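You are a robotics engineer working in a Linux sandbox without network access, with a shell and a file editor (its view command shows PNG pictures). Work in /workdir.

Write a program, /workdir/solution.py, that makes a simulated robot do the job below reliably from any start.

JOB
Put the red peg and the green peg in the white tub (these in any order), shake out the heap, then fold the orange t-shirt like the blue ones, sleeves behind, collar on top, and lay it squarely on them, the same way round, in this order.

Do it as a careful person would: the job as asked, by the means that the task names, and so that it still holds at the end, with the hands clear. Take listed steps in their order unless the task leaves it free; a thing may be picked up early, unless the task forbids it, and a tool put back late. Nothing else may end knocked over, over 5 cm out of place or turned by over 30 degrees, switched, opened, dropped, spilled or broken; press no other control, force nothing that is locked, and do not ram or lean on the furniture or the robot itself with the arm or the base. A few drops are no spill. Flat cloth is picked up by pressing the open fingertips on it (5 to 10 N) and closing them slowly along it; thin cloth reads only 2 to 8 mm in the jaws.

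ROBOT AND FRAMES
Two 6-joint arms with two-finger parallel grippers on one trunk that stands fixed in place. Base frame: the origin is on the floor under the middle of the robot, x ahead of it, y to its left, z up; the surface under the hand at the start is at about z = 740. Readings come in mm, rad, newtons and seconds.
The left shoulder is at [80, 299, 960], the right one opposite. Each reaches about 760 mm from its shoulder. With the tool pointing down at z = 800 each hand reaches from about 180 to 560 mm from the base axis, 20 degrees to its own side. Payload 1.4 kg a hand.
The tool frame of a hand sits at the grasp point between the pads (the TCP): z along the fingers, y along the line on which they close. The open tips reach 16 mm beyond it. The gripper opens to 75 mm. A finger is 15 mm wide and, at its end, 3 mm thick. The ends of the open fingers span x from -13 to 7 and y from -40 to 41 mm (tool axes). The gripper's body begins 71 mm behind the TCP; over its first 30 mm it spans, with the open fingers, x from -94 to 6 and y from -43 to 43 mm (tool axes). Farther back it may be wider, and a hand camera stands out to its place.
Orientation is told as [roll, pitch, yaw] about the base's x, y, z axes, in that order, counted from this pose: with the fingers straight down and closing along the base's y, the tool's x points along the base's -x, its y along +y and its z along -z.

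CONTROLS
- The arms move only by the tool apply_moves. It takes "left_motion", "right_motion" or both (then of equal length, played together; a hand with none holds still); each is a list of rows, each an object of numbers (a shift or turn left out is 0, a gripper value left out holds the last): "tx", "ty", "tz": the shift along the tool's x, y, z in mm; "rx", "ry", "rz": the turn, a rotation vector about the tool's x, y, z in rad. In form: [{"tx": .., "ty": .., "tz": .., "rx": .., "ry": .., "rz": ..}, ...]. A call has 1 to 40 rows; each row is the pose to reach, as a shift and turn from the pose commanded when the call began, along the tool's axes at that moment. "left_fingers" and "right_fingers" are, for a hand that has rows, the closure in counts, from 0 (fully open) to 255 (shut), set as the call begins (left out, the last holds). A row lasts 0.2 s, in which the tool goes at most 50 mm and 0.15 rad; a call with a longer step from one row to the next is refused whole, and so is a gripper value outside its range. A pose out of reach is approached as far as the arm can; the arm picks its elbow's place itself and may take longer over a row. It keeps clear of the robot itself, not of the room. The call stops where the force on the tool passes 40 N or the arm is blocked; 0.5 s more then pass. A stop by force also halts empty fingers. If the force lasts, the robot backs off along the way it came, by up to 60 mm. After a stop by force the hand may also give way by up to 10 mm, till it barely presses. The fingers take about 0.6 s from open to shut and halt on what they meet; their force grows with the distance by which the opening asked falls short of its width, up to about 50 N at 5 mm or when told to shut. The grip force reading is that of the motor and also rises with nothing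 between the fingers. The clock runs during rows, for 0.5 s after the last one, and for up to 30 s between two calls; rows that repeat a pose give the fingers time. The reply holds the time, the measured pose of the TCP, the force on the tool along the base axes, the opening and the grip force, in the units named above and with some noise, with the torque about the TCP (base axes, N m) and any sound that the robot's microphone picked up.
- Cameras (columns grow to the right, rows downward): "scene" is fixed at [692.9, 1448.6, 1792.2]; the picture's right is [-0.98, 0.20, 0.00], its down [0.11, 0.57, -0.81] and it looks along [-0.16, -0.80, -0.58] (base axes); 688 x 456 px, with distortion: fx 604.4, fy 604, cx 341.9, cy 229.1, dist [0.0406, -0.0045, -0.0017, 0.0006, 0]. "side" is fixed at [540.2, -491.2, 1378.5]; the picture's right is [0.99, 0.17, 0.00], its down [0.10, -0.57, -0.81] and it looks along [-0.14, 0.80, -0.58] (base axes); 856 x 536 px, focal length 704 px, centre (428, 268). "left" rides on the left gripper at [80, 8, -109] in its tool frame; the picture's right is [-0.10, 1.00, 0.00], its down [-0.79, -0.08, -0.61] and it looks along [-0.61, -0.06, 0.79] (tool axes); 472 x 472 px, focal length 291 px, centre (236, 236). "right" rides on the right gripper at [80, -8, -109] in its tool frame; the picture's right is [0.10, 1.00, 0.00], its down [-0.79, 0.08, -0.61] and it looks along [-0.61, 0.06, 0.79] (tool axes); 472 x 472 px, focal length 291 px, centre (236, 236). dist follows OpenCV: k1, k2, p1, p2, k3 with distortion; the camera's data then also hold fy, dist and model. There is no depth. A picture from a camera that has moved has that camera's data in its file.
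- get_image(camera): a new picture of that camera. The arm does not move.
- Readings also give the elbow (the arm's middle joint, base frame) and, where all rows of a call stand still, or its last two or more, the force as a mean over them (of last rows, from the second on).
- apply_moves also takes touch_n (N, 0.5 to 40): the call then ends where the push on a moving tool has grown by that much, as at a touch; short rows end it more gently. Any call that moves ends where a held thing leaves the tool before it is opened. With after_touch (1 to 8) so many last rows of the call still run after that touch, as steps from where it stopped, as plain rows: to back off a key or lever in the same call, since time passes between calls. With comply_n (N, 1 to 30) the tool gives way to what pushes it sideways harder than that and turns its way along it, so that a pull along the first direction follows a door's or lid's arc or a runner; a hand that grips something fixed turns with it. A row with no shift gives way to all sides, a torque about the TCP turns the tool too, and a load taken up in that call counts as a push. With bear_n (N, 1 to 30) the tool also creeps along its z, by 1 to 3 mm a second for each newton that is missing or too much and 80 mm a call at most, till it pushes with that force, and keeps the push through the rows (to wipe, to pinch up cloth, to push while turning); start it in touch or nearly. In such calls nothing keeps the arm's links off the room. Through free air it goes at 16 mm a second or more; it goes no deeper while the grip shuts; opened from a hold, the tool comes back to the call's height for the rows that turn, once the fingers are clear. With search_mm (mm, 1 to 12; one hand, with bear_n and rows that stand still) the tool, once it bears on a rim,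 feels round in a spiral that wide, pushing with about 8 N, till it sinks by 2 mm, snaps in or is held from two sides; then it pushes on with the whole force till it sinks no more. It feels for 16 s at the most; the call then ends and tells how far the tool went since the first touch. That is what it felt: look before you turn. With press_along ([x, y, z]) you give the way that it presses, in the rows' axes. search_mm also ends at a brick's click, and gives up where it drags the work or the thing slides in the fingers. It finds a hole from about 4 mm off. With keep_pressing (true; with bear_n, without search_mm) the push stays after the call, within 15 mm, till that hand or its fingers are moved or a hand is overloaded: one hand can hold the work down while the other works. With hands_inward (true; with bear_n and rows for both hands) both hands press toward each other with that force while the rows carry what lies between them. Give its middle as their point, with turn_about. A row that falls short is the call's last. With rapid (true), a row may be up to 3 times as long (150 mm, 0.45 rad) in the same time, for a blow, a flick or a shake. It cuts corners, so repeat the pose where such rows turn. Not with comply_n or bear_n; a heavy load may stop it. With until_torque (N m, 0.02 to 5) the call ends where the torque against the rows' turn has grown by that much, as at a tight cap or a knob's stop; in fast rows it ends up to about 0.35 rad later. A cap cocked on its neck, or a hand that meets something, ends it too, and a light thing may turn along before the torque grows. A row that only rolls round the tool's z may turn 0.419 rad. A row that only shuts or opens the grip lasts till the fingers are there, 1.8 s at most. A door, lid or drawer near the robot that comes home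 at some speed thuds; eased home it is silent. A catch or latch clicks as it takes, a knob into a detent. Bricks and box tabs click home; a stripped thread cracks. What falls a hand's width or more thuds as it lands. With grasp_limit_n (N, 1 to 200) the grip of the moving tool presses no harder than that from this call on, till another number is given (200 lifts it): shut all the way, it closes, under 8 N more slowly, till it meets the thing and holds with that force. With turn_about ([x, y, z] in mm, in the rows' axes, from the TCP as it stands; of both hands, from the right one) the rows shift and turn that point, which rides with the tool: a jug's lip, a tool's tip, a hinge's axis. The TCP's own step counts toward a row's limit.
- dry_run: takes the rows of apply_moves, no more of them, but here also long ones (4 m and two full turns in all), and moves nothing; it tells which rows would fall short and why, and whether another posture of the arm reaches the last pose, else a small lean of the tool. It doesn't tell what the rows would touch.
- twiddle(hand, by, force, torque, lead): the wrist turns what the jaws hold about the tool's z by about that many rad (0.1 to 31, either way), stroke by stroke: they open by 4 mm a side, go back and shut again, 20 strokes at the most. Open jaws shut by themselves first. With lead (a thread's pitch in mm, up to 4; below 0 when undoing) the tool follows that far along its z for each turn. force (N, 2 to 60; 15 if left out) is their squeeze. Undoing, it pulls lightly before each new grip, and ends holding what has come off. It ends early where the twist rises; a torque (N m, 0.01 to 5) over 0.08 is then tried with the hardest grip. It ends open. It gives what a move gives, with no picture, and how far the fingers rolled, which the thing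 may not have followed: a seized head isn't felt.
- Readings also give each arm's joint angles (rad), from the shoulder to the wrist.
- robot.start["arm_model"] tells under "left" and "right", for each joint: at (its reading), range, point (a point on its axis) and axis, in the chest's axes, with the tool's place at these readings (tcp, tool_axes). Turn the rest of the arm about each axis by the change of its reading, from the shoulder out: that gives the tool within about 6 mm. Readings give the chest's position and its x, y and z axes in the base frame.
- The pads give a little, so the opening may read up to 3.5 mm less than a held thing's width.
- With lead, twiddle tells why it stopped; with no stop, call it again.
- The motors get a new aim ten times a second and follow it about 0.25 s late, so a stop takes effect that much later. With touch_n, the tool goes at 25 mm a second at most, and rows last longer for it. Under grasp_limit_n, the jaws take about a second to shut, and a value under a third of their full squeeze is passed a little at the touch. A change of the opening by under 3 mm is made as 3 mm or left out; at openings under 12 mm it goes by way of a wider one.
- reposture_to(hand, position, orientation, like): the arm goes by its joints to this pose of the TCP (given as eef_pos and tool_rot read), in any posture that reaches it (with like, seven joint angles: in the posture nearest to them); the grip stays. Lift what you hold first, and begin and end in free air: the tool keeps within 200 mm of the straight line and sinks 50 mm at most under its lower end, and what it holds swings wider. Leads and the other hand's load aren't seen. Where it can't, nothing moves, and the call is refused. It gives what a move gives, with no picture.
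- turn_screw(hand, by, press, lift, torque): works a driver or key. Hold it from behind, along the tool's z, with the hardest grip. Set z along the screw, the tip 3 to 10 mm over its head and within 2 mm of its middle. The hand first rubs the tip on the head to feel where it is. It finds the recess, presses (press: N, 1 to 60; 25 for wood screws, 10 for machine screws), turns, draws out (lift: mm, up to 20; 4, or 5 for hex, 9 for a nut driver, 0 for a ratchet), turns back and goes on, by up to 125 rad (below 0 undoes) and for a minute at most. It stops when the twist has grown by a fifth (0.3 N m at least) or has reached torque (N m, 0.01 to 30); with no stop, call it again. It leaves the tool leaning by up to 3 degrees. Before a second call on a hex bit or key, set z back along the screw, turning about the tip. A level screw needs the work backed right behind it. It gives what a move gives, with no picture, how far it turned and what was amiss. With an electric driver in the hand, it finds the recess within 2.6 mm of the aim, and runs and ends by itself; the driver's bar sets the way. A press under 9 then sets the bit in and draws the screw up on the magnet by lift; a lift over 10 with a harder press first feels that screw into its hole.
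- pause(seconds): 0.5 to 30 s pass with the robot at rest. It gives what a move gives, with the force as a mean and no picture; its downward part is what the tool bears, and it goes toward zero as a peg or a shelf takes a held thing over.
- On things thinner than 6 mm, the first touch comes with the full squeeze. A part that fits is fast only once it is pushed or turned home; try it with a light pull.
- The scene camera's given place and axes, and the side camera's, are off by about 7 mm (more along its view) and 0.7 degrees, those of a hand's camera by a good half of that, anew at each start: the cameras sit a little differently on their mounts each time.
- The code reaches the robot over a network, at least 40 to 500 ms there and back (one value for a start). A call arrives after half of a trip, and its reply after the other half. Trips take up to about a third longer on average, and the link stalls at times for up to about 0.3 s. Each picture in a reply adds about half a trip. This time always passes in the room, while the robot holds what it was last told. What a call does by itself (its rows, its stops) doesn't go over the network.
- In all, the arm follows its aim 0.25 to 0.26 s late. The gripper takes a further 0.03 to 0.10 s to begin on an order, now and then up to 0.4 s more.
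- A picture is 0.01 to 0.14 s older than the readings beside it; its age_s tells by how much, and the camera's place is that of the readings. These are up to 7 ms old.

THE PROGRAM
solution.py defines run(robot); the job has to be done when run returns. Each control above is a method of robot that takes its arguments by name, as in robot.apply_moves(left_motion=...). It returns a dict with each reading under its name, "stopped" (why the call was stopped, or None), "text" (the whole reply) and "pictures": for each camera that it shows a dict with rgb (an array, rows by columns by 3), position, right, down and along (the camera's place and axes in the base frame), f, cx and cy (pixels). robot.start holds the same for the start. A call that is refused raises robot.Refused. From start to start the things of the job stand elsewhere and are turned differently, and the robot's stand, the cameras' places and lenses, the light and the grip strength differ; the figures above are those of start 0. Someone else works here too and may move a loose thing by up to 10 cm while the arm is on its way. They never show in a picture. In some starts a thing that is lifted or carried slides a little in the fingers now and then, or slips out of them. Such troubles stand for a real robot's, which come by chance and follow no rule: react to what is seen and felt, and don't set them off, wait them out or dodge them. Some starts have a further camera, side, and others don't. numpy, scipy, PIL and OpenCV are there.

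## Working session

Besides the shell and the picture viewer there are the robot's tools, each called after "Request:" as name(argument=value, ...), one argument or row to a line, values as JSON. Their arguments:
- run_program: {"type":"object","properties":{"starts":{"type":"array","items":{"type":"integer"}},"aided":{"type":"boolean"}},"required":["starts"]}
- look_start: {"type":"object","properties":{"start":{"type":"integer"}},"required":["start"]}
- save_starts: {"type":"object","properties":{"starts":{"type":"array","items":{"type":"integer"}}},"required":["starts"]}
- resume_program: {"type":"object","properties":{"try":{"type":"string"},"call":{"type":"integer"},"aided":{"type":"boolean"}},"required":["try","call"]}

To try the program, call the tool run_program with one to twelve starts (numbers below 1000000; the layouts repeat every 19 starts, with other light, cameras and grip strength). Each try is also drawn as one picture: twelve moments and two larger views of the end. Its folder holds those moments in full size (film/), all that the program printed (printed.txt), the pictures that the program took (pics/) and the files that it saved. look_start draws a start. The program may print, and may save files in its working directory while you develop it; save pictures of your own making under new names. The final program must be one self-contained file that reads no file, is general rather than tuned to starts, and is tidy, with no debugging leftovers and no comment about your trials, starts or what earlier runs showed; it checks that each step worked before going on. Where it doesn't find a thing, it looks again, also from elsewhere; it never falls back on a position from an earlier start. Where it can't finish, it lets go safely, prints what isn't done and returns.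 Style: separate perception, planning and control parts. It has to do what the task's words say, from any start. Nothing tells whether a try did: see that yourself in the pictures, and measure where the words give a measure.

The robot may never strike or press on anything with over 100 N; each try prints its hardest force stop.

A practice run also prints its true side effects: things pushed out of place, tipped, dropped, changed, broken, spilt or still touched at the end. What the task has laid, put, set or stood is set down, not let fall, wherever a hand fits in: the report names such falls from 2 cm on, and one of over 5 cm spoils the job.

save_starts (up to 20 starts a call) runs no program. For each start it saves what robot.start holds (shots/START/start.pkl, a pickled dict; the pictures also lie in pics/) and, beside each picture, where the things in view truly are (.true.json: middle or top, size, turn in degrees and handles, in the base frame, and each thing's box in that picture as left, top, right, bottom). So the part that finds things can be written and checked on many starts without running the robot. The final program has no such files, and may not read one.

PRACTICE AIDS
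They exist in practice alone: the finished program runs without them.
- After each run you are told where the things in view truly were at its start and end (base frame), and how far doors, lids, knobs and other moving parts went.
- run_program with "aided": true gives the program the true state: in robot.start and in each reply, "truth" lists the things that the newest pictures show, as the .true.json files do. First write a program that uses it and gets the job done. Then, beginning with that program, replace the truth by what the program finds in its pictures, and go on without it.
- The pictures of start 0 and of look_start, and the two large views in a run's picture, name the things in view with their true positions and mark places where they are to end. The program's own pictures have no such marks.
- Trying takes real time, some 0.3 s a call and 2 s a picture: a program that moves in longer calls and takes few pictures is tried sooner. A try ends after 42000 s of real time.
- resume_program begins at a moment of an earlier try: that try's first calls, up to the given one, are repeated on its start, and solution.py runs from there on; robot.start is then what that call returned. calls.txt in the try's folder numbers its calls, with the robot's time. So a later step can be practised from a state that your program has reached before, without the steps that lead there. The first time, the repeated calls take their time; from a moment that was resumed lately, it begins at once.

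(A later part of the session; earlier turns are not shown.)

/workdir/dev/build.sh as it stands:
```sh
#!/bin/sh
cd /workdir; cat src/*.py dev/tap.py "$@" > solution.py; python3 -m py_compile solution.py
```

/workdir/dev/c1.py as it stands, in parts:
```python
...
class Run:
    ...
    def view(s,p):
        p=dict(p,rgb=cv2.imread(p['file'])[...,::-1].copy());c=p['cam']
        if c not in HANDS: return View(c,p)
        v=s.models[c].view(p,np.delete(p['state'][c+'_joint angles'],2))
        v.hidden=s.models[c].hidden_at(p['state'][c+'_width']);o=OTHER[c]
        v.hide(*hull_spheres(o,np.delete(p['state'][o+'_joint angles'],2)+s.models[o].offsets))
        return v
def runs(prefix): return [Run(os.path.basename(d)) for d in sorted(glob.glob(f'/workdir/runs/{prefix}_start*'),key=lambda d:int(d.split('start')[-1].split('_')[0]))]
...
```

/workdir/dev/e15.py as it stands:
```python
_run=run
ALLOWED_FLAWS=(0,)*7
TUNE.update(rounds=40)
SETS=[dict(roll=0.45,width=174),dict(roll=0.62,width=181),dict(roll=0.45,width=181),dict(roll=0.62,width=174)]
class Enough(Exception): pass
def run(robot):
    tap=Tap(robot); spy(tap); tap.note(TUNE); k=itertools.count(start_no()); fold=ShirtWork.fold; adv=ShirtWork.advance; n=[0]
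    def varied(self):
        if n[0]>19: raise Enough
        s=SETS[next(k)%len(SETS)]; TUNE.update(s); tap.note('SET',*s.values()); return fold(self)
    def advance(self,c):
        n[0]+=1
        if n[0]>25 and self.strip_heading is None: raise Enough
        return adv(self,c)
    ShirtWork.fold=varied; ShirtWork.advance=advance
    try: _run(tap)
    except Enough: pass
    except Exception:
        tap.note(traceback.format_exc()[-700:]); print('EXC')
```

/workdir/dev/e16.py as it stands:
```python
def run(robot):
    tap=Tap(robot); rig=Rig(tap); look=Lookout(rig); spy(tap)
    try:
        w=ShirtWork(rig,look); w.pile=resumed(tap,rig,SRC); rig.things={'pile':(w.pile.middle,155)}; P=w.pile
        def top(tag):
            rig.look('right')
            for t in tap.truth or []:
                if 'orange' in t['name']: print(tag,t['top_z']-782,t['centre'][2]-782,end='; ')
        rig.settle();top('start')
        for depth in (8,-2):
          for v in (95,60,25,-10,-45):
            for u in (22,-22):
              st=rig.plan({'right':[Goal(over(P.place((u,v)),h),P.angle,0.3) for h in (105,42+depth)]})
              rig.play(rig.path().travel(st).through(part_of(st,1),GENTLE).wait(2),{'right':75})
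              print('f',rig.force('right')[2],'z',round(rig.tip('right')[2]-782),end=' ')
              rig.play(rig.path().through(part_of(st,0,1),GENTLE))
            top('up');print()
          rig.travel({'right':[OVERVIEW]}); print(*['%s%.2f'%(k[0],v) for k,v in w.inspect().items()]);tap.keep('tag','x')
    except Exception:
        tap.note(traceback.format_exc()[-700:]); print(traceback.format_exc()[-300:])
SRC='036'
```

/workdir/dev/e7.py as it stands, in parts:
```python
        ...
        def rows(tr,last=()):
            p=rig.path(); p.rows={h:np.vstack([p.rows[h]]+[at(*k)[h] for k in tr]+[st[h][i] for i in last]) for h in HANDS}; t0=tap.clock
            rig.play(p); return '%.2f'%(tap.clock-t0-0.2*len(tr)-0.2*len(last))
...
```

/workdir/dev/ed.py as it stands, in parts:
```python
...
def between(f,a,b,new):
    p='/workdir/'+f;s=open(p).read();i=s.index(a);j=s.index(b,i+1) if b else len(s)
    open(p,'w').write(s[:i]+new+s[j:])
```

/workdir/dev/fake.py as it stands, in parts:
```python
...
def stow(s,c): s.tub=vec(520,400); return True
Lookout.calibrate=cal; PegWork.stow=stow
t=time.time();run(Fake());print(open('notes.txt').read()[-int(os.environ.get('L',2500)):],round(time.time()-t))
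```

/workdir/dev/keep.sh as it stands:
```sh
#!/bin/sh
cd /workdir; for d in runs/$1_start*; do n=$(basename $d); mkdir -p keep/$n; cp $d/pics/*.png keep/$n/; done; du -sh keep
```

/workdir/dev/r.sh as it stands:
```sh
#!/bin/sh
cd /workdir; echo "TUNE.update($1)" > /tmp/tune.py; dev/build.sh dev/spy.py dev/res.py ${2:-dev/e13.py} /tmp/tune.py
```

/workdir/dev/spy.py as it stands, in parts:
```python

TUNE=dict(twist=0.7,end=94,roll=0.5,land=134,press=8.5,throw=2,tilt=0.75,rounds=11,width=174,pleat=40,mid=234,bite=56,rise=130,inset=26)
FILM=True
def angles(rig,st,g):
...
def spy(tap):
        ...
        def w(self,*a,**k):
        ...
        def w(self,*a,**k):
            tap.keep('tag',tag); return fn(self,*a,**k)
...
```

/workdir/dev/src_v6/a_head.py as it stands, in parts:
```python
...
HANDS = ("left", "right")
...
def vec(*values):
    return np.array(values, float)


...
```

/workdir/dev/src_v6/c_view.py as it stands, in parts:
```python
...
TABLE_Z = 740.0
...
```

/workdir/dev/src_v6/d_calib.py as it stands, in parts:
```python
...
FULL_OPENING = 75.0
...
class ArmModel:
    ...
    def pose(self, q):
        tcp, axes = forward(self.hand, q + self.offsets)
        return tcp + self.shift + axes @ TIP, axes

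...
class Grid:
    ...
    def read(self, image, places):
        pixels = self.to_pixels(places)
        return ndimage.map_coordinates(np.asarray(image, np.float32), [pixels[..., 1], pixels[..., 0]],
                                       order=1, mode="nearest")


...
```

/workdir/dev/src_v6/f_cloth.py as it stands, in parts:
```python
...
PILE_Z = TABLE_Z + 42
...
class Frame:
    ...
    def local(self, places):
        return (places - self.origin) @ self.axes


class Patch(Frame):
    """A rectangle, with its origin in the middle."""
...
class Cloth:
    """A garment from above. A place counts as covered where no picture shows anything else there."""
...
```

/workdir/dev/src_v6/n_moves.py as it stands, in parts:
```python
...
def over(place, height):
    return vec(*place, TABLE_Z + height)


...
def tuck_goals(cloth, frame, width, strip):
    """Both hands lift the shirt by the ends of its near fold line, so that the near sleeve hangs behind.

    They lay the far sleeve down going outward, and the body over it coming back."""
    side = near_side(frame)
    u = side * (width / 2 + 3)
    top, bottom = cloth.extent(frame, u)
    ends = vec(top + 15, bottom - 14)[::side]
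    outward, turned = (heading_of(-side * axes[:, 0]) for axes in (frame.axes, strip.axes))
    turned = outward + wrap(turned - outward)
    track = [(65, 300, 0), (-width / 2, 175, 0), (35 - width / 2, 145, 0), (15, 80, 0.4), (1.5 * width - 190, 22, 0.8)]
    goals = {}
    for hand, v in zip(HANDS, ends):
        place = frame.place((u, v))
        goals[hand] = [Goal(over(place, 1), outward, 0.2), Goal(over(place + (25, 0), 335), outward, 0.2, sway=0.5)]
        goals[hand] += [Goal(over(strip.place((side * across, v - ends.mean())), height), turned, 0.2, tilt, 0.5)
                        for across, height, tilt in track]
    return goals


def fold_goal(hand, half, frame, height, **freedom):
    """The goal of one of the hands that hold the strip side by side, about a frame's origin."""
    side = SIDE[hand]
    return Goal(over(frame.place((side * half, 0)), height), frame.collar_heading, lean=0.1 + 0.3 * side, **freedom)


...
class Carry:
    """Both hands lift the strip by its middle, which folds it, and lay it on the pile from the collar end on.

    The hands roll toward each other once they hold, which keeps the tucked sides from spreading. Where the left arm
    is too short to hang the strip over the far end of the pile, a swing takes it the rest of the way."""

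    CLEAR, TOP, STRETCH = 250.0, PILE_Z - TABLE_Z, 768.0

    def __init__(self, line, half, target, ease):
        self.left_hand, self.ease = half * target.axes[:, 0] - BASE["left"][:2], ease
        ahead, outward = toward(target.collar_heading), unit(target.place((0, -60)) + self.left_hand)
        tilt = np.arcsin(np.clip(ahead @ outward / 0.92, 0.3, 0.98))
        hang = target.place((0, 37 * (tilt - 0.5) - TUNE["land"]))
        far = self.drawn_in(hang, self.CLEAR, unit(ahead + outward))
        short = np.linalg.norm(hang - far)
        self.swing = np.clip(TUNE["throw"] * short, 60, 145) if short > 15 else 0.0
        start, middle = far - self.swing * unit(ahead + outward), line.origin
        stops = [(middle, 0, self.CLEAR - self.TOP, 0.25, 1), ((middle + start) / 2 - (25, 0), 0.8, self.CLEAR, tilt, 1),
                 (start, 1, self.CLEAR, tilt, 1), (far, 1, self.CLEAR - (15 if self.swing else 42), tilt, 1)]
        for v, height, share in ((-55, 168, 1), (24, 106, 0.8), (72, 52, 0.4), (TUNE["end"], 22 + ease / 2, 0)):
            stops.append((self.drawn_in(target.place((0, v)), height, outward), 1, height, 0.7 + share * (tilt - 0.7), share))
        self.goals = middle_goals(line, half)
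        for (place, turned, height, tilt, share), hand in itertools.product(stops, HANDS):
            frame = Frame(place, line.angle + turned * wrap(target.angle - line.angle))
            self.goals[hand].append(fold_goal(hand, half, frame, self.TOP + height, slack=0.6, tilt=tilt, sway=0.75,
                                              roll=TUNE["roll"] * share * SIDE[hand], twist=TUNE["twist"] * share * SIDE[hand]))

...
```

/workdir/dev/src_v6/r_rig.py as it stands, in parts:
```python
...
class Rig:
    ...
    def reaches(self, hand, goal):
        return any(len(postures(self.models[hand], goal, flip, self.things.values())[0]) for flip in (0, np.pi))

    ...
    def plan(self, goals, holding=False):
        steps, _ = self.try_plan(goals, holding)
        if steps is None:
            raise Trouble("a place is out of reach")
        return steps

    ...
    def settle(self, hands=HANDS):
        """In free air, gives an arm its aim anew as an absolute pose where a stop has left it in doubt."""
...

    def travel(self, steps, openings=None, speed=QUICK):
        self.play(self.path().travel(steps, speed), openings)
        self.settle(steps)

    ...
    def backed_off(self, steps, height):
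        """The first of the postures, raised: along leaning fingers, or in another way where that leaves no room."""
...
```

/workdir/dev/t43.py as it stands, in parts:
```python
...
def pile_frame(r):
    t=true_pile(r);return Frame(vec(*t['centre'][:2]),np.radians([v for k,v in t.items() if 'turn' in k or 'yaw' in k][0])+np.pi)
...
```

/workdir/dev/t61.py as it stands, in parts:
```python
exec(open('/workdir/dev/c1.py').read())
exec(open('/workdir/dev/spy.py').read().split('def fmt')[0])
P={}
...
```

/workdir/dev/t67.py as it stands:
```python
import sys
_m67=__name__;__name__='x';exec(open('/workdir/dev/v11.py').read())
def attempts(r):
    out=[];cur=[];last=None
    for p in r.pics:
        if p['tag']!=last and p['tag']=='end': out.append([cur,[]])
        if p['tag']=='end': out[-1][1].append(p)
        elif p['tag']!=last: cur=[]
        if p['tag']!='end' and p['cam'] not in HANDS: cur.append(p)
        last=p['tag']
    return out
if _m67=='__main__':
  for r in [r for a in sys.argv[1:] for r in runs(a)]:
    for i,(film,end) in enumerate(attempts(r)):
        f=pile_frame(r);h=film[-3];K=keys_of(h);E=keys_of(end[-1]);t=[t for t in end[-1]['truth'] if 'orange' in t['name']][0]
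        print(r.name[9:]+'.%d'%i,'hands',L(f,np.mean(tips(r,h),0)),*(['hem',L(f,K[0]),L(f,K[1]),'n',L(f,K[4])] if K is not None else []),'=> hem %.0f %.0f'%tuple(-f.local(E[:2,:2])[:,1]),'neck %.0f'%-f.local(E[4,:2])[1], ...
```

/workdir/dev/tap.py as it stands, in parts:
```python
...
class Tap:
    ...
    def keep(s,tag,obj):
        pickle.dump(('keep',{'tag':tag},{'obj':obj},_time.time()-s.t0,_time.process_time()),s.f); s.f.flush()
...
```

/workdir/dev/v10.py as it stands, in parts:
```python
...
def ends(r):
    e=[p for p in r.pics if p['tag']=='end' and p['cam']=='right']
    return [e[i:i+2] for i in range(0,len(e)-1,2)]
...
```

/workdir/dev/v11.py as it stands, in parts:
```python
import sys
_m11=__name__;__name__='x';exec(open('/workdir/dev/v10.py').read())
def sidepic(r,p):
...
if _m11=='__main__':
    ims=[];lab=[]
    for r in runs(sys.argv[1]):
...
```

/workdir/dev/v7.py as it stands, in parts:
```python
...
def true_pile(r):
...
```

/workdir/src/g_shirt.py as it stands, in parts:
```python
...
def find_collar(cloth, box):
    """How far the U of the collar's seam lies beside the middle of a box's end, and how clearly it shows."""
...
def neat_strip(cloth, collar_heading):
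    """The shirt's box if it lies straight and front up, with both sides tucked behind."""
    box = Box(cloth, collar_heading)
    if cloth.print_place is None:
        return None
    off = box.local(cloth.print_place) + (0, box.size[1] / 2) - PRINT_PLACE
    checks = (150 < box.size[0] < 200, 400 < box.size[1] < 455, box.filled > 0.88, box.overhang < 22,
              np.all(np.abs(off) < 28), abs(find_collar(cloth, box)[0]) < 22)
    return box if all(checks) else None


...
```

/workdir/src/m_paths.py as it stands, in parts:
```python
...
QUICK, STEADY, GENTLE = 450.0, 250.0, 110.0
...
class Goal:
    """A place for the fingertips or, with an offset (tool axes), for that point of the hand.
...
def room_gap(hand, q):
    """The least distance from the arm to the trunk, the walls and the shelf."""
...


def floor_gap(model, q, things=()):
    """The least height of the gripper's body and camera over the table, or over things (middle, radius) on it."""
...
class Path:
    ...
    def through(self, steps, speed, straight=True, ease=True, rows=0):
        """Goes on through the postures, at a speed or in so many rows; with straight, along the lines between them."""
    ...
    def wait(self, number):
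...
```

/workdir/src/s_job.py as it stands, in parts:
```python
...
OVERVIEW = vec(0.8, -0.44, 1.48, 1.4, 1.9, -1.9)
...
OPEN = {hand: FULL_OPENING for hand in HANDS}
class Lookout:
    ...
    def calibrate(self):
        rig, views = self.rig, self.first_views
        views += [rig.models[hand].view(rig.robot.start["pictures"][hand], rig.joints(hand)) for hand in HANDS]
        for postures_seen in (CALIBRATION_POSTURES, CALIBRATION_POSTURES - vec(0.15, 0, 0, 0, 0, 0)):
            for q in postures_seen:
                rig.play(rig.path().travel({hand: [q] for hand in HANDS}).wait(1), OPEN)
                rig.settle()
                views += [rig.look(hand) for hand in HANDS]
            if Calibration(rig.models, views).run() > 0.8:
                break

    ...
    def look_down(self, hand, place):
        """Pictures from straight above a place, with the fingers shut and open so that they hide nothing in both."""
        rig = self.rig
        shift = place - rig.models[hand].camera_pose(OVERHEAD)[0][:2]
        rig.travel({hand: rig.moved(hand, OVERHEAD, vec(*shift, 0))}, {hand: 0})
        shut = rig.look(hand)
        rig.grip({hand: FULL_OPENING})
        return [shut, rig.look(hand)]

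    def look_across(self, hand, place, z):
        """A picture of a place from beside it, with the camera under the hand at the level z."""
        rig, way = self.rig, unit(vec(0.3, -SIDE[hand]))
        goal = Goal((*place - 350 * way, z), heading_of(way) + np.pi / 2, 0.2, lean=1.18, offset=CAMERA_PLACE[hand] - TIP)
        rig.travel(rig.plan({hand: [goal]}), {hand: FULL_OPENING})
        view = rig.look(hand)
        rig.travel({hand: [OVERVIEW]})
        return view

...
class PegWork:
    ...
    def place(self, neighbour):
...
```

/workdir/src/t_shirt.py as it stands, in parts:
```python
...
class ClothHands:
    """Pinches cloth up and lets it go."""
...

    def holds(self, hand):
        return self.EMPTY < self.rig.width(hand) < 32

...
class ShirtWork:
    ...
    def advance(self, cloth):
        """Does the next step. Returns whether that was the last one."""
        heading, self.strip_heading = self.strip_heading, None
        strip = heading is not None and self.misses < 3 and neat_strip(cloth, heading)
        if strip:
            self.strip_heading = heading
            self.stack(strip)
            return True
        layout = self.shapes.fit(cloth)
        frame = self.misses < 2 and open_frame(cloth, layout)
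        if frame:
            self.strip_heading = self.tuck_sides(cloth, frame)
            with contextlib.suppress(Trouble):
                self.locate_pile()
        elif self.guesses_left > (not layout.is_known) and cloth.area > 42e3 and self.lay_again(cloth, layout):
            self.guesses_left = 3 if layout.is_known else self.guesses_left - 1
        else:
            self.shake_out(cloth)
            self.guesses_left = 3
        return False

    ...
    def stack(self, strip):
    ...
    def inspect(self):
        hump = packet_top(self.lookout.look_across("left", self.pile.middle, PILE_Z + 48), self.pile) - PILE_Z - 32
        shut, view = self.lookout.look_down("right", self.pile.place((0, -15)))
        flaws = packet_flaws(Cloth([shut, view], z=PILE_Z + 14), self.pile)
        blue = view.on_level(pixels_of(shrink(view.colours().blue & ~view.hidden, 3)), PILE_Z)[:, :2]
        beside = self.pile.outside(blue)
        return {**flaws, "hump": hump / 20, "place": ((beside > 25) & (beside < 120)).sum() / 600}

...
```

```bash
cd /workdir && python3 - <<'EOF'
import sys;sys.path.insert(0,'/workdir/dev');from ed import *
sub('src/r_rig.py','self.play(self.path().travel(steps, speed), openings)','self.play(self.path().travel(steps).wait(rest), openings)','def travel(self, steps, openings=None, speed=QUICK):','''def travel(self, steps, openings=None, rest=1):
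        """Goes to the postures and rests there for some rows, so that a picture agrees with the readings."""''')
sub('src/s_job.py','''                rig.play(rig.path().travel({hand: [q] for hand in HANDS}).wait(1), OPEN)
                rig.settle()
''','''                rig.travel({hand: [q] for hand in HANDS}, OPEN)
''','vec(*shift, 0))}, {hand: 0})','vec(*shift, 0))}, {hand: 0}, rest=4)','rig.travel(rig.plan({hand: [goal]}), {hand: FULL_OPENING})','rig.travel(rig.plan({hand: [goal]}), {hand: FULL_OPENING}, rest=3)')
sub('src/n_moves.py','u = side * (width / 2 + 3)','u = side * (width / 2 - 2) + frame.local(cloth.print_place)[0] / 2',
'def fold_goal(','''def crease_goals(strip):
    """Pats on both folded edges of the strip, from the shoulders down."""
    places = itertools.product((strip.size[0] / 2 - 16) * vec(-1, 1), vec(72, 110, 175) - strip.size[1] / 2)
    return [Goal(over(strip.place(uv), -2), strip.collar_heading, 0.2) for uv in places]


def smoothing_goals(pile):
    """Pats on the folded shirt, from its fold toward its collar."""
    return [Goal(over(pile.place((u, v)), PILE_Z - TABLE_Z + 1), pile.angle, 0.3)
            for v in (95, 60, 25, -10, -45) for u in (22, -22)]


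def fold_goal(''')
sub('src/t_shirt.py','''    def holds(self, hand):''','''    def pat(self, hand, goals):
        """Presses the open fingertips on the cloth at each goal that is in reach, which flattens it and sets its folds."""
        rig = self.rig
        path = rig.path()
        for q in rig.plan({hand: [goal for goal in goals if rig.reaches(hand, goal)] or goals})[hand]:
            down = {hand: q[None]}
            up = rig.backed_off(down, 64)
            path.travel(up).through(down, GENTLE, ease=False).wait(TUNE["hold"]).through(up, STEADY)
        rig.play(path.travel({hand: [OVERVIEW]}), {hand: FULL_OPENING})
        rig.settle()

    def holds(self, hand):''',
'''            self.stack(strip)
''','''            if TUNE["crease"]:
                self.hands.pat("left" if np.sin(heading) > 0 else "right", crease_goals(strip))
            self.stack(strip)
            self.hands.pat("right", smoothing_goals(self.pile))
''','- PILE_Z - 32','- PILE_Z - 30')
sub('src/g_shirt.py','abs(find_collar(cloth, box)[0]) < 22','abs(find_collar(cloth, box)[0]) < 20')
sub('dev/spy.py','twist=0.7,end=94,roll=0.5','hold=1,crease=0,twist=0.7,end=91,roll=0.55','width=174','width=182','mid=234','mid=230')
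between('dev/e16.py','        rig.settle()','    except','''        rig.settle();rig.travel({'right':[OVERVIEW]});top('start')
        for hold in (1,5):
          TUNE['hold']=hold;w.hands.pat('right',smoothing_goals(P));print(tap.clock,*['%s%.2f'%(k[0],v) for k,v in w.inspect().items()]);tap.keep('tag','x');top('up');rig.travel({'right':[OVERVIEW]})
''')
EOF
cat > dev/t71.py <<'EOF'
import sys;sys.argv=['x']
exec(open('/workdir/dev/t61.py').read())
H=ClothHands(rig);rig.settle=lambda *a:None
def play(path,op):
    (h,)=op;Q=path.rows[h];T=rig.models[h].pose(Q)[0];print(len(Q),(T[:,2]<T[:,2].min()+2).sum()//2,floor_gap(rig.models[h],Q).min().round(),room_gap(h,Q).min().round(),np.abs(np.diff(Q[12:-12],axis=0)).max().round(2),end=' | ')
rig.play=play
for k,p in sorted(P.items()):
    rig.things={'pile':(p.middle,155)};H.pat('right',smoothing_goals(p))
    for s in (1,-1):
        st=Patch(vec(470+k,-s*(45-2*k)),np.radians(s*(31+k%3*7)+90),vec(168,425));H.pat('left' if s>0 else 'right',crease_goals(st))
    print()
EOF
python3 dev/t71.py; dev/r.sh "" dev/e16.py
```

```text
88 10 112.0 103.0 0.25 | 54 5 22.0 56.0 0.19 | 53 5 22.0 56.0 0.39 | 
96 10 112.0 87.0 0.34 | 63 6 22.0 67.0 0.23 | 63 6 22.0 67.0 0.5 | 
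88 10 112.0 60.0 0.29 | 62 6 22.0 76.0 0.25 | 63 6 22.0 76.0 0.27 | 
90 10 112.0 71.0 0.25 | 54 5 22.0 60.0 0.19 | 53 5 22.0 60.0 0.37 | 
95 10 112.0 46.0 0.29 | 63 6 22.0 70.0 0.21 | 63 6 22.0 70.0 0.51 | 
88 10 112.0 83.0 0.27 | 62 6 22.0 78.0 0.24 | 63 6 22.0 78.0 0.26 | 
92 10 112.0 45.0 0.23 | 54 5 22.0 63.0 0.2 | 53 5 22.0 63.0 0.36 | 
95 10 112.0 76.0 0.29 | 63 6 22.0 73.0 0.2 | 63 6 22.0 73.0 0.51 | 
90 10 112.0 63.0 0.32 | 62 6 22.0 81.0 0.26 | 64 6 22.0 81.0 0.39 | 
92 10 112.0 57.0 0.32 | 54 5 22.0 66.0 0.21 | 53 5 22.0 66.0 0.35 | 
93 10 112.0 52.0 0.25 | 63 6 22.0 75.0 0.2 | 63 6 22.0 75.0 0.52 | 
90 10 112.0 77.0 0.34 | 62 6 22.0 83.0 0.24 | 64 6 22.0 83.0 0.38 | 
93 10 112.0 63.0 0.28 | 54 5 22.0 68.0 0.21 | 53 5 22.0 68.0 0.34 | 
90 10 112.0 66.0 0.22 | 63 6 22.0 77.0 0.19 | 63 6 22.0 77.0 0.53 | 
93 10 112.0 57.0 0.25 | 62 6 22.0 85.0 0.23 | 64 6 22.0 85.0 0.38 | 
95 10 112.0 41.0 0.31 | 54 5 22.0 70.0 0.24 | 53 5 22.0 70.0 0.43 | 
95 10 112.0 46.0 0.25 | 63 6 22.0 78.0 0.19 | 63 6 22.0 78.0 0.52 | 
92 10 112.0 38.0 0.27 | 63 6 22.0 86.0 0.22 | 63 6 22.0 86.0 0.49 | 
95 10 112.0 45.0 0.31 | 54 5 22.0 70.0 0.23 | 53 5 22.0 70.0 0.43 | 
```

Request:
resume_program(
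  try="036_start76",
  call=105,
  aided=true,
)

```text
start 76: the program ran to its end; ended at 259 s after 29 calls; force stops 0; side effects: none; picture: runs/039_start76/film.png
truly, at the start (base frame, mm): red peg middle [489.0, 261.0, 748.0], turned -97.0 degrees; peg tub top [537.0, 406.0, 744.0], turned -81.0 degrees; green peg middle [546.0, 273.0, 748.0], turned -96.0 degrees; orange t-shirt middle [582.0, -11.0, 767.0], its own corners (two of the hem, then the upper outer ends) [[598.0, -42.0, 745.0], [603.0, -15.0, 741.0], [671.0, 49.0, 741.0], [486.0, -34.0, 742.0]], the middle of its top edge [570.0, 34.0, 743.0], 22% lying open; brown carton back wall middle [425.0, 34.0, 675.0], turned to 89.8 degrees (shut 90.0, open 0.0); white tub middle [537.0, 406.0, 763.0], turned -81.0 degrees
truly, at the end (base frame, mm): red peg middle [535.0, 430.0, 752.0], turned -164.0 degrees; peg tub top [537.0, 406.0, 744.0], turned -81.0 degrees; green peg middle [538.0, 396.0, 752.0], turned 8.0 degrees; orange t-shirt middle [501.0, -385.0, 794.0], its own corners (two of the hem, then the upper outer ends) [[518.0, -323.0, 783.0], [575.0, -358.0, 788.0], [550.0, -348.0, 783.0], [576.0, -402.0, 800.0]], the middle of its top edge [614.0, -327.0, 781.0], 29% lying open
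truly, parts that move: brown carton back wall turns from 90 (shut) to 0 (open) degrees: 89.8 at the start, 89.8 to 89.8 on the way, 89.8 at the end
start 49.0 17.0; 206.4 e0.40 s0.74 o0.36 c0.65 m0.36 f0.35 h0.23 p0.00
up 34.0 12.0; 246.8 e0.31 s0.61 o0.22 c0.55 m0.30 f0.35 h0.01 p0.00
up 32.0 12.0;
```

```bash
cd /workdir && dev/keep.sh 039; cat > dev/t72.py <<'EOF'
import sys
__name__='x';exec(open('/workdir/dev/t67.py').read())
for a in sys.argv[1:]:
  M=[]
  for r in runs(a):
    for i,ps in enumerate(ends(r)):
        f=pile_frame(r if true_pile(r) else Run('036_start76'));c=Cloth([r.view(p) for p in ps[1:]],z=785);c2=Cloth([r.view(p) for p in ps[1:]],z=800 if a=='036' else 795)
        uv=f.local(c.outline);M.append((-uv[:,1].min(),f.local(c2.outline)[:,1].max(),uv[:,0].min(),uv[:,0].max()));print(r.name[9:],'%.0f/%.0f'%M[-1][:2],end=', ')
  print('\n',a,np.median(M,0).round(),np.std(M,0).round())
EOF
python3 dev/t72.py 036 039
```

```text
467M	keep
76 131/120, 76 123/122, 78 121/131, 78 117/128, 79 127/121, 79 126/122, 80 125/114, 80 124/121, 80 126/119, 83 133/119, 83 128/122, 86 127/123, 87 128/122, 87 116/129, 87 119/132, 88 120/121, 88 117/126, 88 123/117, 89 134/116, 89 128/123, 89 126/127, 94 127/118, 94 137/116, 96 115/121, 96 122/123, 96 102/125, 106 112/134, 106 109/128, 106 106/132, 106 111/125, 
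 036 [ 124.  122. -103.   99.] [8. 5. 9. 7.]
76 130/124, 76 131/122, 
 039 [131. 123. -92.  97.] [0. 1. 0. 0.]
```

```bash
cd /workdir && python3 - <<'EOF'
import sys;sys.path.insert(0,'/workdir/dev');from ed import *
sub('dev/spy.py','end=91','end=89','mid=230','mid=220','land=134','land=130','FILM=True','FILM=False')
sub('src/n_moves.py','250.0, PILE_Z','238.0, PILE_Z','(-55, 168, 1), (24, 106, 0.8), (72, 52, 0.4)','(-53, 157, 1), (22, 99, 0.8), (68, 50, 0.4)')
sub('src/t_shirt.py','z=PILE_Z + 14','z=PILE_Z + 11')
sub('dev/e15.py','SETS=[dict(roll=0.45,width=174),dict(roll=0.62,width=181),dict(roll=0.45,width=181),dict(roll=0.62,width=174)]','SETS=[dict(crease=0),dict(crease=1)]')
EOF
python3 dev/t61.py twist=0.7; dev/build.sh dev/spy.py dev/e15.py && L=100 python3 dev/fake.py 3 | tail -3;grep -a "END\|Error" /tmp/f_start3/notes.txt
```

```text
19 [(0, 511, -384, 27), (1, 498, -395, -24), (2, 463, -398, 29), (3, 488, -408, 17), (4, 464, -376, -14), (5, 488, -384, 30), (6, 464, -371, 8), (7, 494, -361, -15), (8, 482, -372, 9), (9, 476, -356, 6), (10, 471, -379, -5), (11, 492, -432, 16), (12, 482, -401, -6), (13, 482, -403, 18), (14, 475, -344, 0), (15, 458, -326, -17), (16, 465, -371, -6), (17, 456, -375, 0), (18, 459, -356, -21)]
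twist=0.7 8/0 0/145 12/0 0/76 0/104 0/0 0/0 0/120 0/60 0/0 0/92 12/140 0/145 0/60 0/0 0/0 0/72 0/60 0/80 4
[256 652s 0m] lay {l,r}
[262 666s 0m] S27 Cloth(1400 sun)
 18
```

```bash
cd /workdir && sed -n 12,22p /tmp/f_start3/notes.txt | cut -c1-150; sed -i 's/^Lookout.calibrate=cal; /find_collar=lambda c,b:(0.0,0.8)\nLookout.calibrate=cal; /' dev/fake.py;  L=100 python3 dev/fake.py 3 | tail -3;grep -a "END\|Error" /tmp/f_start3/notes.txt
```

```text
[24 53s 0m] lay {l,r}
[30 63s 0m] S3 Cloth(1401 sun)
[30 63s 0m] tuck_sides Cloth(1401 sun) Frame([451. 272.] 174)
[32 71s 0m]   pinched ('l', [360, 246], 'jaw', 175, 'w', 4) ('r', [325, -129], 'jaw', 175, 'w', 4)
[37 88s 0m] Box([ 505. -375.] [190. 228.] -20)
[40 91s 0m] S4 Cloth(682 sun)
[40 91s 0m] lay_again Cloth(682 sun) Lay([631. 112.] 119 m0.55)
[42 98s 0m]   pinched ('l', [657, 40], 'jaw', 59, 'w', 4) ('r', [262, -82], 'jaw', 161, 'w', 4)
[42 98s 0m] lay {l,r}
[48 109s 0m] S5 Cloth(1399 sun)
[48 109s 0m] tuck_sides Cloth(1399 sun) Frame([ 455. -256.] 4)
[127 306s 0m] put_down
[130 316s 0m] put_down
 7
[58 155s 0m] END e0.55 s0.40 o0.09 c0.56 m0.00 f0.37 h-0.64
```

Request:
run_program(
  starts=[115,125,107,102,81,82,84,85,90,91,92,93],
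  aided=true,
)

```text
start 115: the program ran to its end; ended at 919 s after 345 calls; force stops 0; side effects: none; picture: runs/040_start115/film.png
truly, at the start (base frame, mm): red peg middle [465.0, 284.0, 748.0], turned -111.0 degrees; peg tub top [515.0, 426.0, 744.0], turned -75.0 degrees; green peg middle [572.0, 292.0, 748.0], turned -123.0 degrees; orange t-shirt middle [598.0, -9.0, 769.0], its own corners (two of the hem, then the upper outer ends) [[635.0, -25.0, 741.0], [584.0, -28.0, 741.0], [483.0, -28.0, 741.0], [639.0, 50.0, 741.0]], the middle of its top edge [576.0, -17.0, 789.0], 20% lying open; white tub middle [515.0, 426.0, 763.0], turned -75.0 degrees
truly, at the end (base frame, mm): red peg middle [509.0, 448.0, 752.0], turned -159.0 degrees; peg tub top [516.0, 429.0, 744.0], turned -73.0 degrees; green peg middle [522.0, 414.0, 752.0], turned -157.0 degrees; orange t-shirt middle [473.0, -366.0, 796.0], its own corners (two of the hem, then the upper outer ends) [[576.0, -358.0, 784.0], [539.0, -431.0, 785.0], [559.0, -357.0, 798.0], [488.0, -425.0, 801.0]], the middle of its top edge [584.0, -369.0, 791.0], 24% lying open; folded blue t-shirt middle [499.0, -390.0, 771.0], turned -112.0 degrees; folded blue t-shirt middle [504.0, -397.0, 750.0], turned -115.0 degrees

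start 125: the program ran to its end; ended at 717 s after 302 calls; force stops 0; side effects: none; picture: runs/040_start125/film.png
truly, at the start (base frame, mm): red peg middle [496.0, 209.0, 748.0], turned -77.0 degrees; peg tub top [515.0, 356.0, 744.0], turned -100.0 degrees; green peg middle [584.0, 219.0, 748.0], turned -87.0 degrees; orange t-shirt middle [588.0, -59.0, 767.0], its own corners (two of the hem, then the upper outer ends) [[572.0, -28.0, 745.0], [567.0, -55.0, 741.0], [499.0, -119.0, 741.0], [684.0, -36.0, 742.0]], the middle of its top edge [600.0, -104.0, 743.0], 22% lying open; white tub middle [515.0, 356.0, 763.0], turned -100.0 degrees
truly, at the end (base frame, mm): red peg middle [509.0, 381.0, 752.0], turned 9.0 degrees; peg tub top [517.0, 358.0, 744.0], turned -99.0 degrees; green peg middle [516.0, 345.0, 752.0], turned -180.0 degrees; orange t-shirt middle [470.0, -419.0, 793.0], its own corners (two of the hem, then the upper outer ends) [[532.0, -354.0, 783.0], [577.0, -452.0, 788.0], [529.0, -382.0, 793.0], [538.0, -463.0, 796.0]], the middle of its top edge [577.0, -388.0, 783.0], 27% lying open; folded blue t-shirt middle [493.0, -430.0, 771.0], turned -74.0 degrees; folded blue t-shirt middle [507.0, -429.0, 750.0], turned -77.0 degrees

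start 107: the program ran to its end; ended at 915 s after 346 calls; force stops 0; side effects: none; picture: runs/040_start107/film.png
truly, at the start (base frame, mm): red peg middle [469.0, 265.0, 748.0], turned -109.0 degrees; peg tub top [533.0, 414.0, 744.0], turned -75.0 degrees; green peg middle [571.0, 254.0, 748.0], turned -70.0 degrees; orange t-shirt middle [582.0, -11.0, 767.0], its own corners (two of the hem, then the upper outer ends) [[598.0, -42.0, 745.0], [603.0, -15.0, 741.0], [671.0, 49.0, 741.0], [486.0, -34.0, 742.0]], the middle of its top edge [570.0, 34.0, 743.0], 22% lying open; white tub middle [533.0, 414.0, 763.0], turned -75.0 degrees
truly, at the end (base frame, mm): red peg middle [543.0, 435.0, 752.0], turned -174.0 degrees; peg tub top [539.0, 420.0, 744.0], turned -81.0 degrees; green peg middle [543.0, 404.0, 752.0], turned -172.0 degrees; orange t-shirt middle [457.0, -400.0, 794.0], its own corners (two of the hem, then the upper outer ends) [[559.0, -347.0, 783.0], [513.0, -436.0, 783.0], [528.0, -418.0, 795.0], [493.0, -390.0, 791.0]], the middle of its top edge [560.0, -406.0, 783.0], 29% lying open; folded blue t-shirt middle [481.0, -399.0, 771.0], turned -97.0 degrees; folded blue t-shirt middle [490.0, -414.0, 750.0], turned -99.0 degrees

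start 102: the program ran to its end; ended at 699 s after 287 calls; force stops 0; side effects: none; picture: runs/040_start102/film.png
truly, at the start (base frame, mm): red peg middle [514.0, 251.0, 748.0], turned -89.0 degrees; peg tub top [509.0, 434.0, 744.0], turned -78.0 degrees; green peg middle [578.0, 283.0, 748.0], turned -80.0 degrees; orange t-shirt middle [598.0, -19.0, 770.0], its own corners (two of the hem, then the upper outer ends) [[590.0, 52.0, 742.0], [596.0, -3.0, 741.0], [496.0, -55.0, 741.0], [673.0, 41.0, 741.0]], the middle of its top edge [571.0, -104.0, 745.0], 20% lying open; brown carton back wall middle [425.0, 34.0, 675.0], turned to 89.8 degrees (shut 90.0, open 0.0); white tub middle [509.0, 434.0, 763.0], turned -78.0 degrees
truly, at the end (base frame, mm): red peg middle [498.0, 458.0, 752.0], turned 27.0 degrees; peg tub top [512.0, 439.0, 744.0], turned -74.0 degrees; green peg middle [516.0, 430.0, 752.0], turned -166.0 degrees; orange t-shirt middle [411.0, 19.0, 746.0], its own corners (two of the hem, then the upper outer ends) [[518.0, 213.0, 768.0], [313.0, 222.0, 746.0], [246.0, -89.0, 768.0], [654.0, -29.0, 745.0]], the middle of its top edge [428.0, -159.0, 742.0], 85% lying open
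truly, parts that move: brown carton back wall turns from 90 (shut) to 0 (open) degrees: 89.8 at the start, 89.8 to 89.8 on the way, 89.8 at the end

start 81: the program ran to its end; ended at 744 s after 304 calls; force stops 0; side effects: none; picture: runs/040_start81/film.png
truly, at the start (base frame, mm): red peg middle [486.0, 298.0, 748.0], turned -76.0 degrees; peg tub top [520.0, 434.0, 744.0], turned -95.0 degrees; green peg middle [558.0, 270.0, 748.0], turned -116.0 degrees; orange t-shirt middle [588.0, -9.0, 767.0], its own corners (two of the hem, then the upper outer ends) [[572.0, 22.0, 745.0], [567.0, -5.0, 741.0], [499.0, -69.0, 741.0], [684.0, 14.0, 742.0]], the middle of its top edge [600.0, -54.0, 743.0], 22% lying open; white tub middle [520.0, 434.0, 763.0], turned -95.0 degrees
truly, at the end (base frame, mm): red peg middle [508.0, 455.0, 752.0], turned 21.0 degrees; peg tub top [521.0, 436.0, 744.0], turned -94.0 degrees; green peg middle [519.0, 425.0, 752.0], turned 15.0 degrees; orange t-shirt middle [481.0, -381.0, 795.0], its own corners (two of the hem, then the upper outer ends) [[522.0, -293.0, 787.0], [593.0, -374.0, 788.0], [516.0, -344.0, 788.0], [561.0, -383.0, 799.0]], the middle of its top edge [574.0, -321.0, 783.0], 27% lying open; folded blue t-shirt middle [487.0, -383.0, 771.0], turned -60.0 degrees; folded blue t-shirt middle [499.0, -388.0, 750.0], turned -62.0 degrees

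start 82: the program ran to its end; ended at 832 s after 337 calls; force stops 0; side effects: none; picture: runs/040_start82/film.png
truly, at the start (base frame, mm): red peg middle [483.0, 269.0, 748.0], turned -86.0 degrees; peg tub top [505.0, 418.0, 744.0], turned -72.0 degrees; green peg middle [539.0, 270.0, 748.0], turned -81.0 degrees; orange t-shirt middle [582.0, -11.0, 767.0], its own corners (two of the hem, then the upper outer ends) [[598.0, -42.0, 745.0], [603.0, -15.0, 741.0], [671.0, 49.0, 741.0], [486.0, -34.0, 742.0]], the middle of its top edge [570.0, 34.0, 743.0], 22% lying open; brown carton back wall middle [425.0, 34.0, 675.0], turned to 89.8 degrees (shut 90.0, open 0.0); white tub middle [505.0, 418.0, 763.0], turned -72.0 degrees
truly, at the end (base frame, mm): red peg middle [499.0, 435.0, 752.0], turned 22.0 degrees; peg tub top [510.0, 417.0, 744.0], turned -73.0 degrees; green peg middle [515.0, 403.0, 752.0], turned -166.0 degrees; orange t-shirt middle [458.0, -361.0, 796.0], its own corners (two of the hem, then the upper outer ends) [[526.0, -291.0, 788.0], [537.0, -415.0, 790.0], [511.0, -300.0, 801.0], [493.0, -352.0, 786.0]], the middle of its top edge [572.0, -348.0, 783.0], 26% lying open; folded blue t-shirt middle [466.0, -367.0, 771.0], turned -82.0 degrees; folded blue t-shirt middle [480.0, -369.0, 750.0], turned -85.0 degrees
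truly, parts that move: brown carton back wall turns from 90 (shut) to 0 (open) degrees: 89.8 at the start, 89.8 to 89.8 on the way, 89.8 at the end

start 84: the program ran to its end; ended at 807 s after 317 calls; force stops 0; side effects: none; picture: runs/040_start84/film.png
truly, at the start (base frame, mm): red peg middle [485.0, 281.0, 748.0], turned -87.0 degrees; peg tub top [486.0, 412.0, 744.0], turned -79.0 degrees; green peg middle [562.0, 255.0, 748.0], turned -88.0 degrees; orange t-shirt middle [588.0, -9.0, 767.0], its own corners (two of the hem, then the upper outer ends) [[572.0, 22.0, 745.0], [567.0, -5.0, 741.0], [499.0, -69.0, 741.0], [684.0, 14.0, 742.0]], the middle of its top edge [600.0, -54.0, 743.0], 22% lying open; white tub middle [486.0, 412.0, 763.0], turned -79.0 degrees; folded blue t-shirt middle [481.0, -371.0, 771.0], turned -80.0 degrees
truly, at the end (base frame, mm): red peg middle [479.0, 435.0, 752.0], turned 17.0 degrees; peg tub top [491.0, 424.0, 744.0], turned -75.0 degrees; green peg middle [497.0, 414.0, 752.0], turned -164.0 degrees; orange t-shirt middle [379.0, -3.0, 747.0], its own corners (two of the hem, then the upper outer ends) [[563.0, -162.0, 749.0], [555.0, 143.0, 742.0], [346.0, 213.0, 751.0], [320.0, -212.0, 746.0]], the middle of its top edge [395.0, -12.0, 746.0], 69% lying open

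start 85: the program ran to its end; ended at 794 s after 324 calls; force stops 0; side effects: none; picture: runs/040_start85/film.png
truly, at the start (base frame, mm): red peg middle [502.0, 278.0, 748.0], turned -82.0 degrees; peg tub top [541.0, 408.0, 744.0], turned -87.0 degrees; green peg middle [585.0, 250.0, 748.0], turned -83.0 degrees; orange t-shirt middle [572.0, -1.0, 770.0], its own corners (two of the hem, then the upper outer ends) [[580.0, -72.0, 742.0], [574.0, -17.0, 741.0], [674.0, 35.0, 741.0], [497.0, -61.0, 741.0]], the middle of its top edge [599.0, 84.0, 745.0], 20% lying open; white tub middle [541.0, 408.0, 763.0], turned -87.0 degrees; folded blue t-shirt middle [479.0, -355.0, 771.0], turned -83.0 degrees
truly, at the end (base frame, mm): red peg middle [529.0, 429.0, 752.0], turned 21.0 degrees; peg tub top [542.0, 410.0, 744.0], turned -86.0 degrees; green peg middle [543.0, 402.0, 752.0], turned -167.0 degrees; orange t-shirt middle [480.0, -358.0, 795.0], its own corners (two of the hem, then the upper outer ends) [[548.0, -281.0, 801.0], [564.0, -377.0, 786.0], [538.0, -315.0, 803.0], [516.0, -369.0, 791.0]], the middle of its top edge [589.0, -342.0, 783.0], 28% lying open; folded blue t-shirt middle [479.0, -355.0, 771.0], turned -83.0 degrees; folded blue t-shirt middle [493.0, -357.0, 750.0], turned -86.0 degrees

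start 90: the program ran to its end; ended at 721 s after 293 calls; force stops 0; side effects: none; picture: runs/040_start90/film.png
truly, at the start (base frame, mm): red peg middle [498.0, 325.0, 748.0], turned -91.0 degrees; peg tub top [505.0, 463.0, 744.0], turned -82.0 degrees; green peg middle [554.0, 306.0, 748.0], turned -99.0 degrees; orange t-shirt middle [598.0, 31.0, 770.0], its own corners (two of the hem, then the upper outer ends) [[590.0, 102.0, 742.0], [596.0, 47.0, 741.0], [496.0, -5.0, 741.0], [673.0, 91.0, 741.0]], the middle of its top edge [571.0, -54.0, 745.0], 20% lying open; white tub middle [505.0, 463.0, 763.0], turned -82.0 degrees; folded blue t-shirt middle [477.0, -338.0, 771.0], turned -91.0 degrees
truly, at the end (base frame, mm): red peg middle [505.0, 487.0, 752.0], turned -160.0 degrees; peg tub top [509.0, 464.0, 744.0], turned -82.0 degrees; green peg middle [511.0, 454.0, 752.0], turned 18.0 degrees; orange t-shirt middle [467.0, -341.0, 795.0], its own corners (two of the hem, then the upper outer ends) [[558.0, -293.0, 790.0], [555.0, -397.0, 795.0], [545.0, -354.0, 794.0], [503.0, -349.0, 791.0]], the middle of its top edge [572.0, -316.0, 786.0], 27% lying open; folded blue t-shirt middle [477.0, -338.0, 771.0], turned -91.0 degrees; folded blue t-shirt middle [488.0, -348.0, 750.0], turned -93.0 degrees

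start 91: the program ran to its end; ended at 832 s after 330 calls; force stops 0; side effects: none; picture: runs/040_start91/film.png
truly, at the start (base frame, mm): red peg middle [508.0, 320.0, 748.0], turned -87.0 degrees; peg tub top [486.0, 467.0, 744.0], turned -117.0 degrees; green peg middle [576.0, 317.0, 748.0], turned -100.0 degrees; orange t-shirt middle [598.0, 41.0, 769.0], its own corners (two of the hem, then the upper outer ends) [[635.0, 25.0, 741.0], [584.0, 22.0, 741.0], [483.0, 22.0, 741.0], [639.0, 100.0, 741.0]], the middle of its top edge [576.0, 33.0, 789.0], 20% lying open; white tub middle [486.0, 467.0, 763.0], turned -117.0 degrees; folded blue t-shirt middle [462.0, -321.0, 771.0], turned -105.0 degrees; folded blue t-shirt middle [469.0, -332.0, 750.0], turned -107.0 degrees
truly, at the end (base frame, mm): red peg middle [480.0, 483.0, 752.0], turned 17.0 degrees; peg tub top [486.0, 468.0, 744.0], turned -117.0 degrees; green peg middle [493.0, 455.0, 752.0], turned 12.0 degrees; orange t-shirt middle [454.0, -326.0, 794.0], its own corners (two of the hem, then the upper outer ends) [[549.0, -306.0, 803.0], [522.0, -409.0, 789.0], [519.0, -345.0, 794.0], [490.0, -354.0, 787.0]], the middle of its top edge [571.0, -336.0, 784.0], 29% lying open; folded blue t-shirt middle [462.0, -321.0, 771.0], turned -104.0 degrees; folded blue t-shirt middle [469.0, -332.0, 750.0], turned -107.0 degrees

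start 92: the program ran to its end; ended at 813 s after 332 calls; force stops 0; side effects: none; picture: runs/040_start92/film.png
truly, at the start (base frame, mm): red peg middle [471.0, 288.0, 748.0], turned -51.0 degrees; peg tub top [497.0, 441.0, 744.0], turned -87.0 degrees; green peg middle [549.0, 259.0, 748.0], turned -97.0 degrees; orange t-shirt middle [588.0, -9.0, 767.0], its own corners (two of the hem, then the upper outer ends) [[572.0, 22.0, 745.0], [567.0, -5.0, 741.0], [499.0, -69.0, 741.0], [684.0, 14.0, 742.0]], the middle of its top edge [600.0, -54.0, 743.0], 22% lying open; white tub middle [497.0, 441.0, 763.0], turned -87.0 degrees
truly, at the end (base frame, mm): red peg middle [489.0, 451.0, 752.0], turned 20.0 degrees; peg tub top [495.0, 444.0, 744.0], turned -87.0 degrees; green peg middle [500.0, 422.0, 753.0], turned 15.0 degrees; orange t-shirt middle [457.0, -379.0, 794.0], its own corners (two of the hem, then the upper outer ends) [[564.0, -345.0, 788.0], [537.0, -436.0, 786.0], [520.0, -379.0, 797.0], [510.0, -376.0, 787.0]], the middle of its top edge [568.0, -407.0, 783.0], 28% lying open; folded blue t-shirt middle [464.0, -368.0, 771.0], turned -96.0 degrees; folded blue t-shirt middle [473.0, -382.0, 750.0], turned -98.0 degrees

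start 93: the program ran to its end; ended at 787 s after 311 calls; force stops 0; side effects: none; picture: runs/040_start93/film.png
truly, at the start (base frame, mm): red peg middle [485.0, 289.0, 748.0], turned -94.0 degrees; peg tub top [541.0, 414.0, 744.0], turned -93.0 degrees; green peg middle [537.0, 273.0, 748.0], turned -102.0 degrees; orange t-shirt middle [588.0, -9.0, 767.0], its own corners (two of the hem, then the upper outer ends) [[572.0, 22.0, 745.0], [567.0, -5.0, 741.0], [499.0, -69.0, 741.0], [684.0, 14.0, 742.0]], the middle of its top edge [600.0, -54.0, 743.0], 22% lying open; white tub middle [541.0, 414.0, 763.0], turned -93.0 degrees
truly, at the end (base frame, mm): red peg middle [526.0, 432.0, 752.0], turned -161.0 degrees; peg tub top [534.0, 415.0, 744.0], turned -94.0 degrees; green peg middle [532.0, 403.0, 752.0], turned -169.0 degrees; orange t-shirt middle [452.0, -381.0, 794.0], its own corners (two of the hem, then the upper outer ends) [[550.0, -337.0, 789.0], [535.0, -454.0, 791.0], [518.0, -369.0, 799.0], [502.0, -371.0, 788.0]], the middle of its top edge [555.0, -382.0, 783.0], 28% lying open; folded blue t-shirt middle [460.0, -376.0, 771.0], turned -92.0 degrees; folded blue t-shirt middle [471.0, -385.0, 750.0], turned -94.0 degrees
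```

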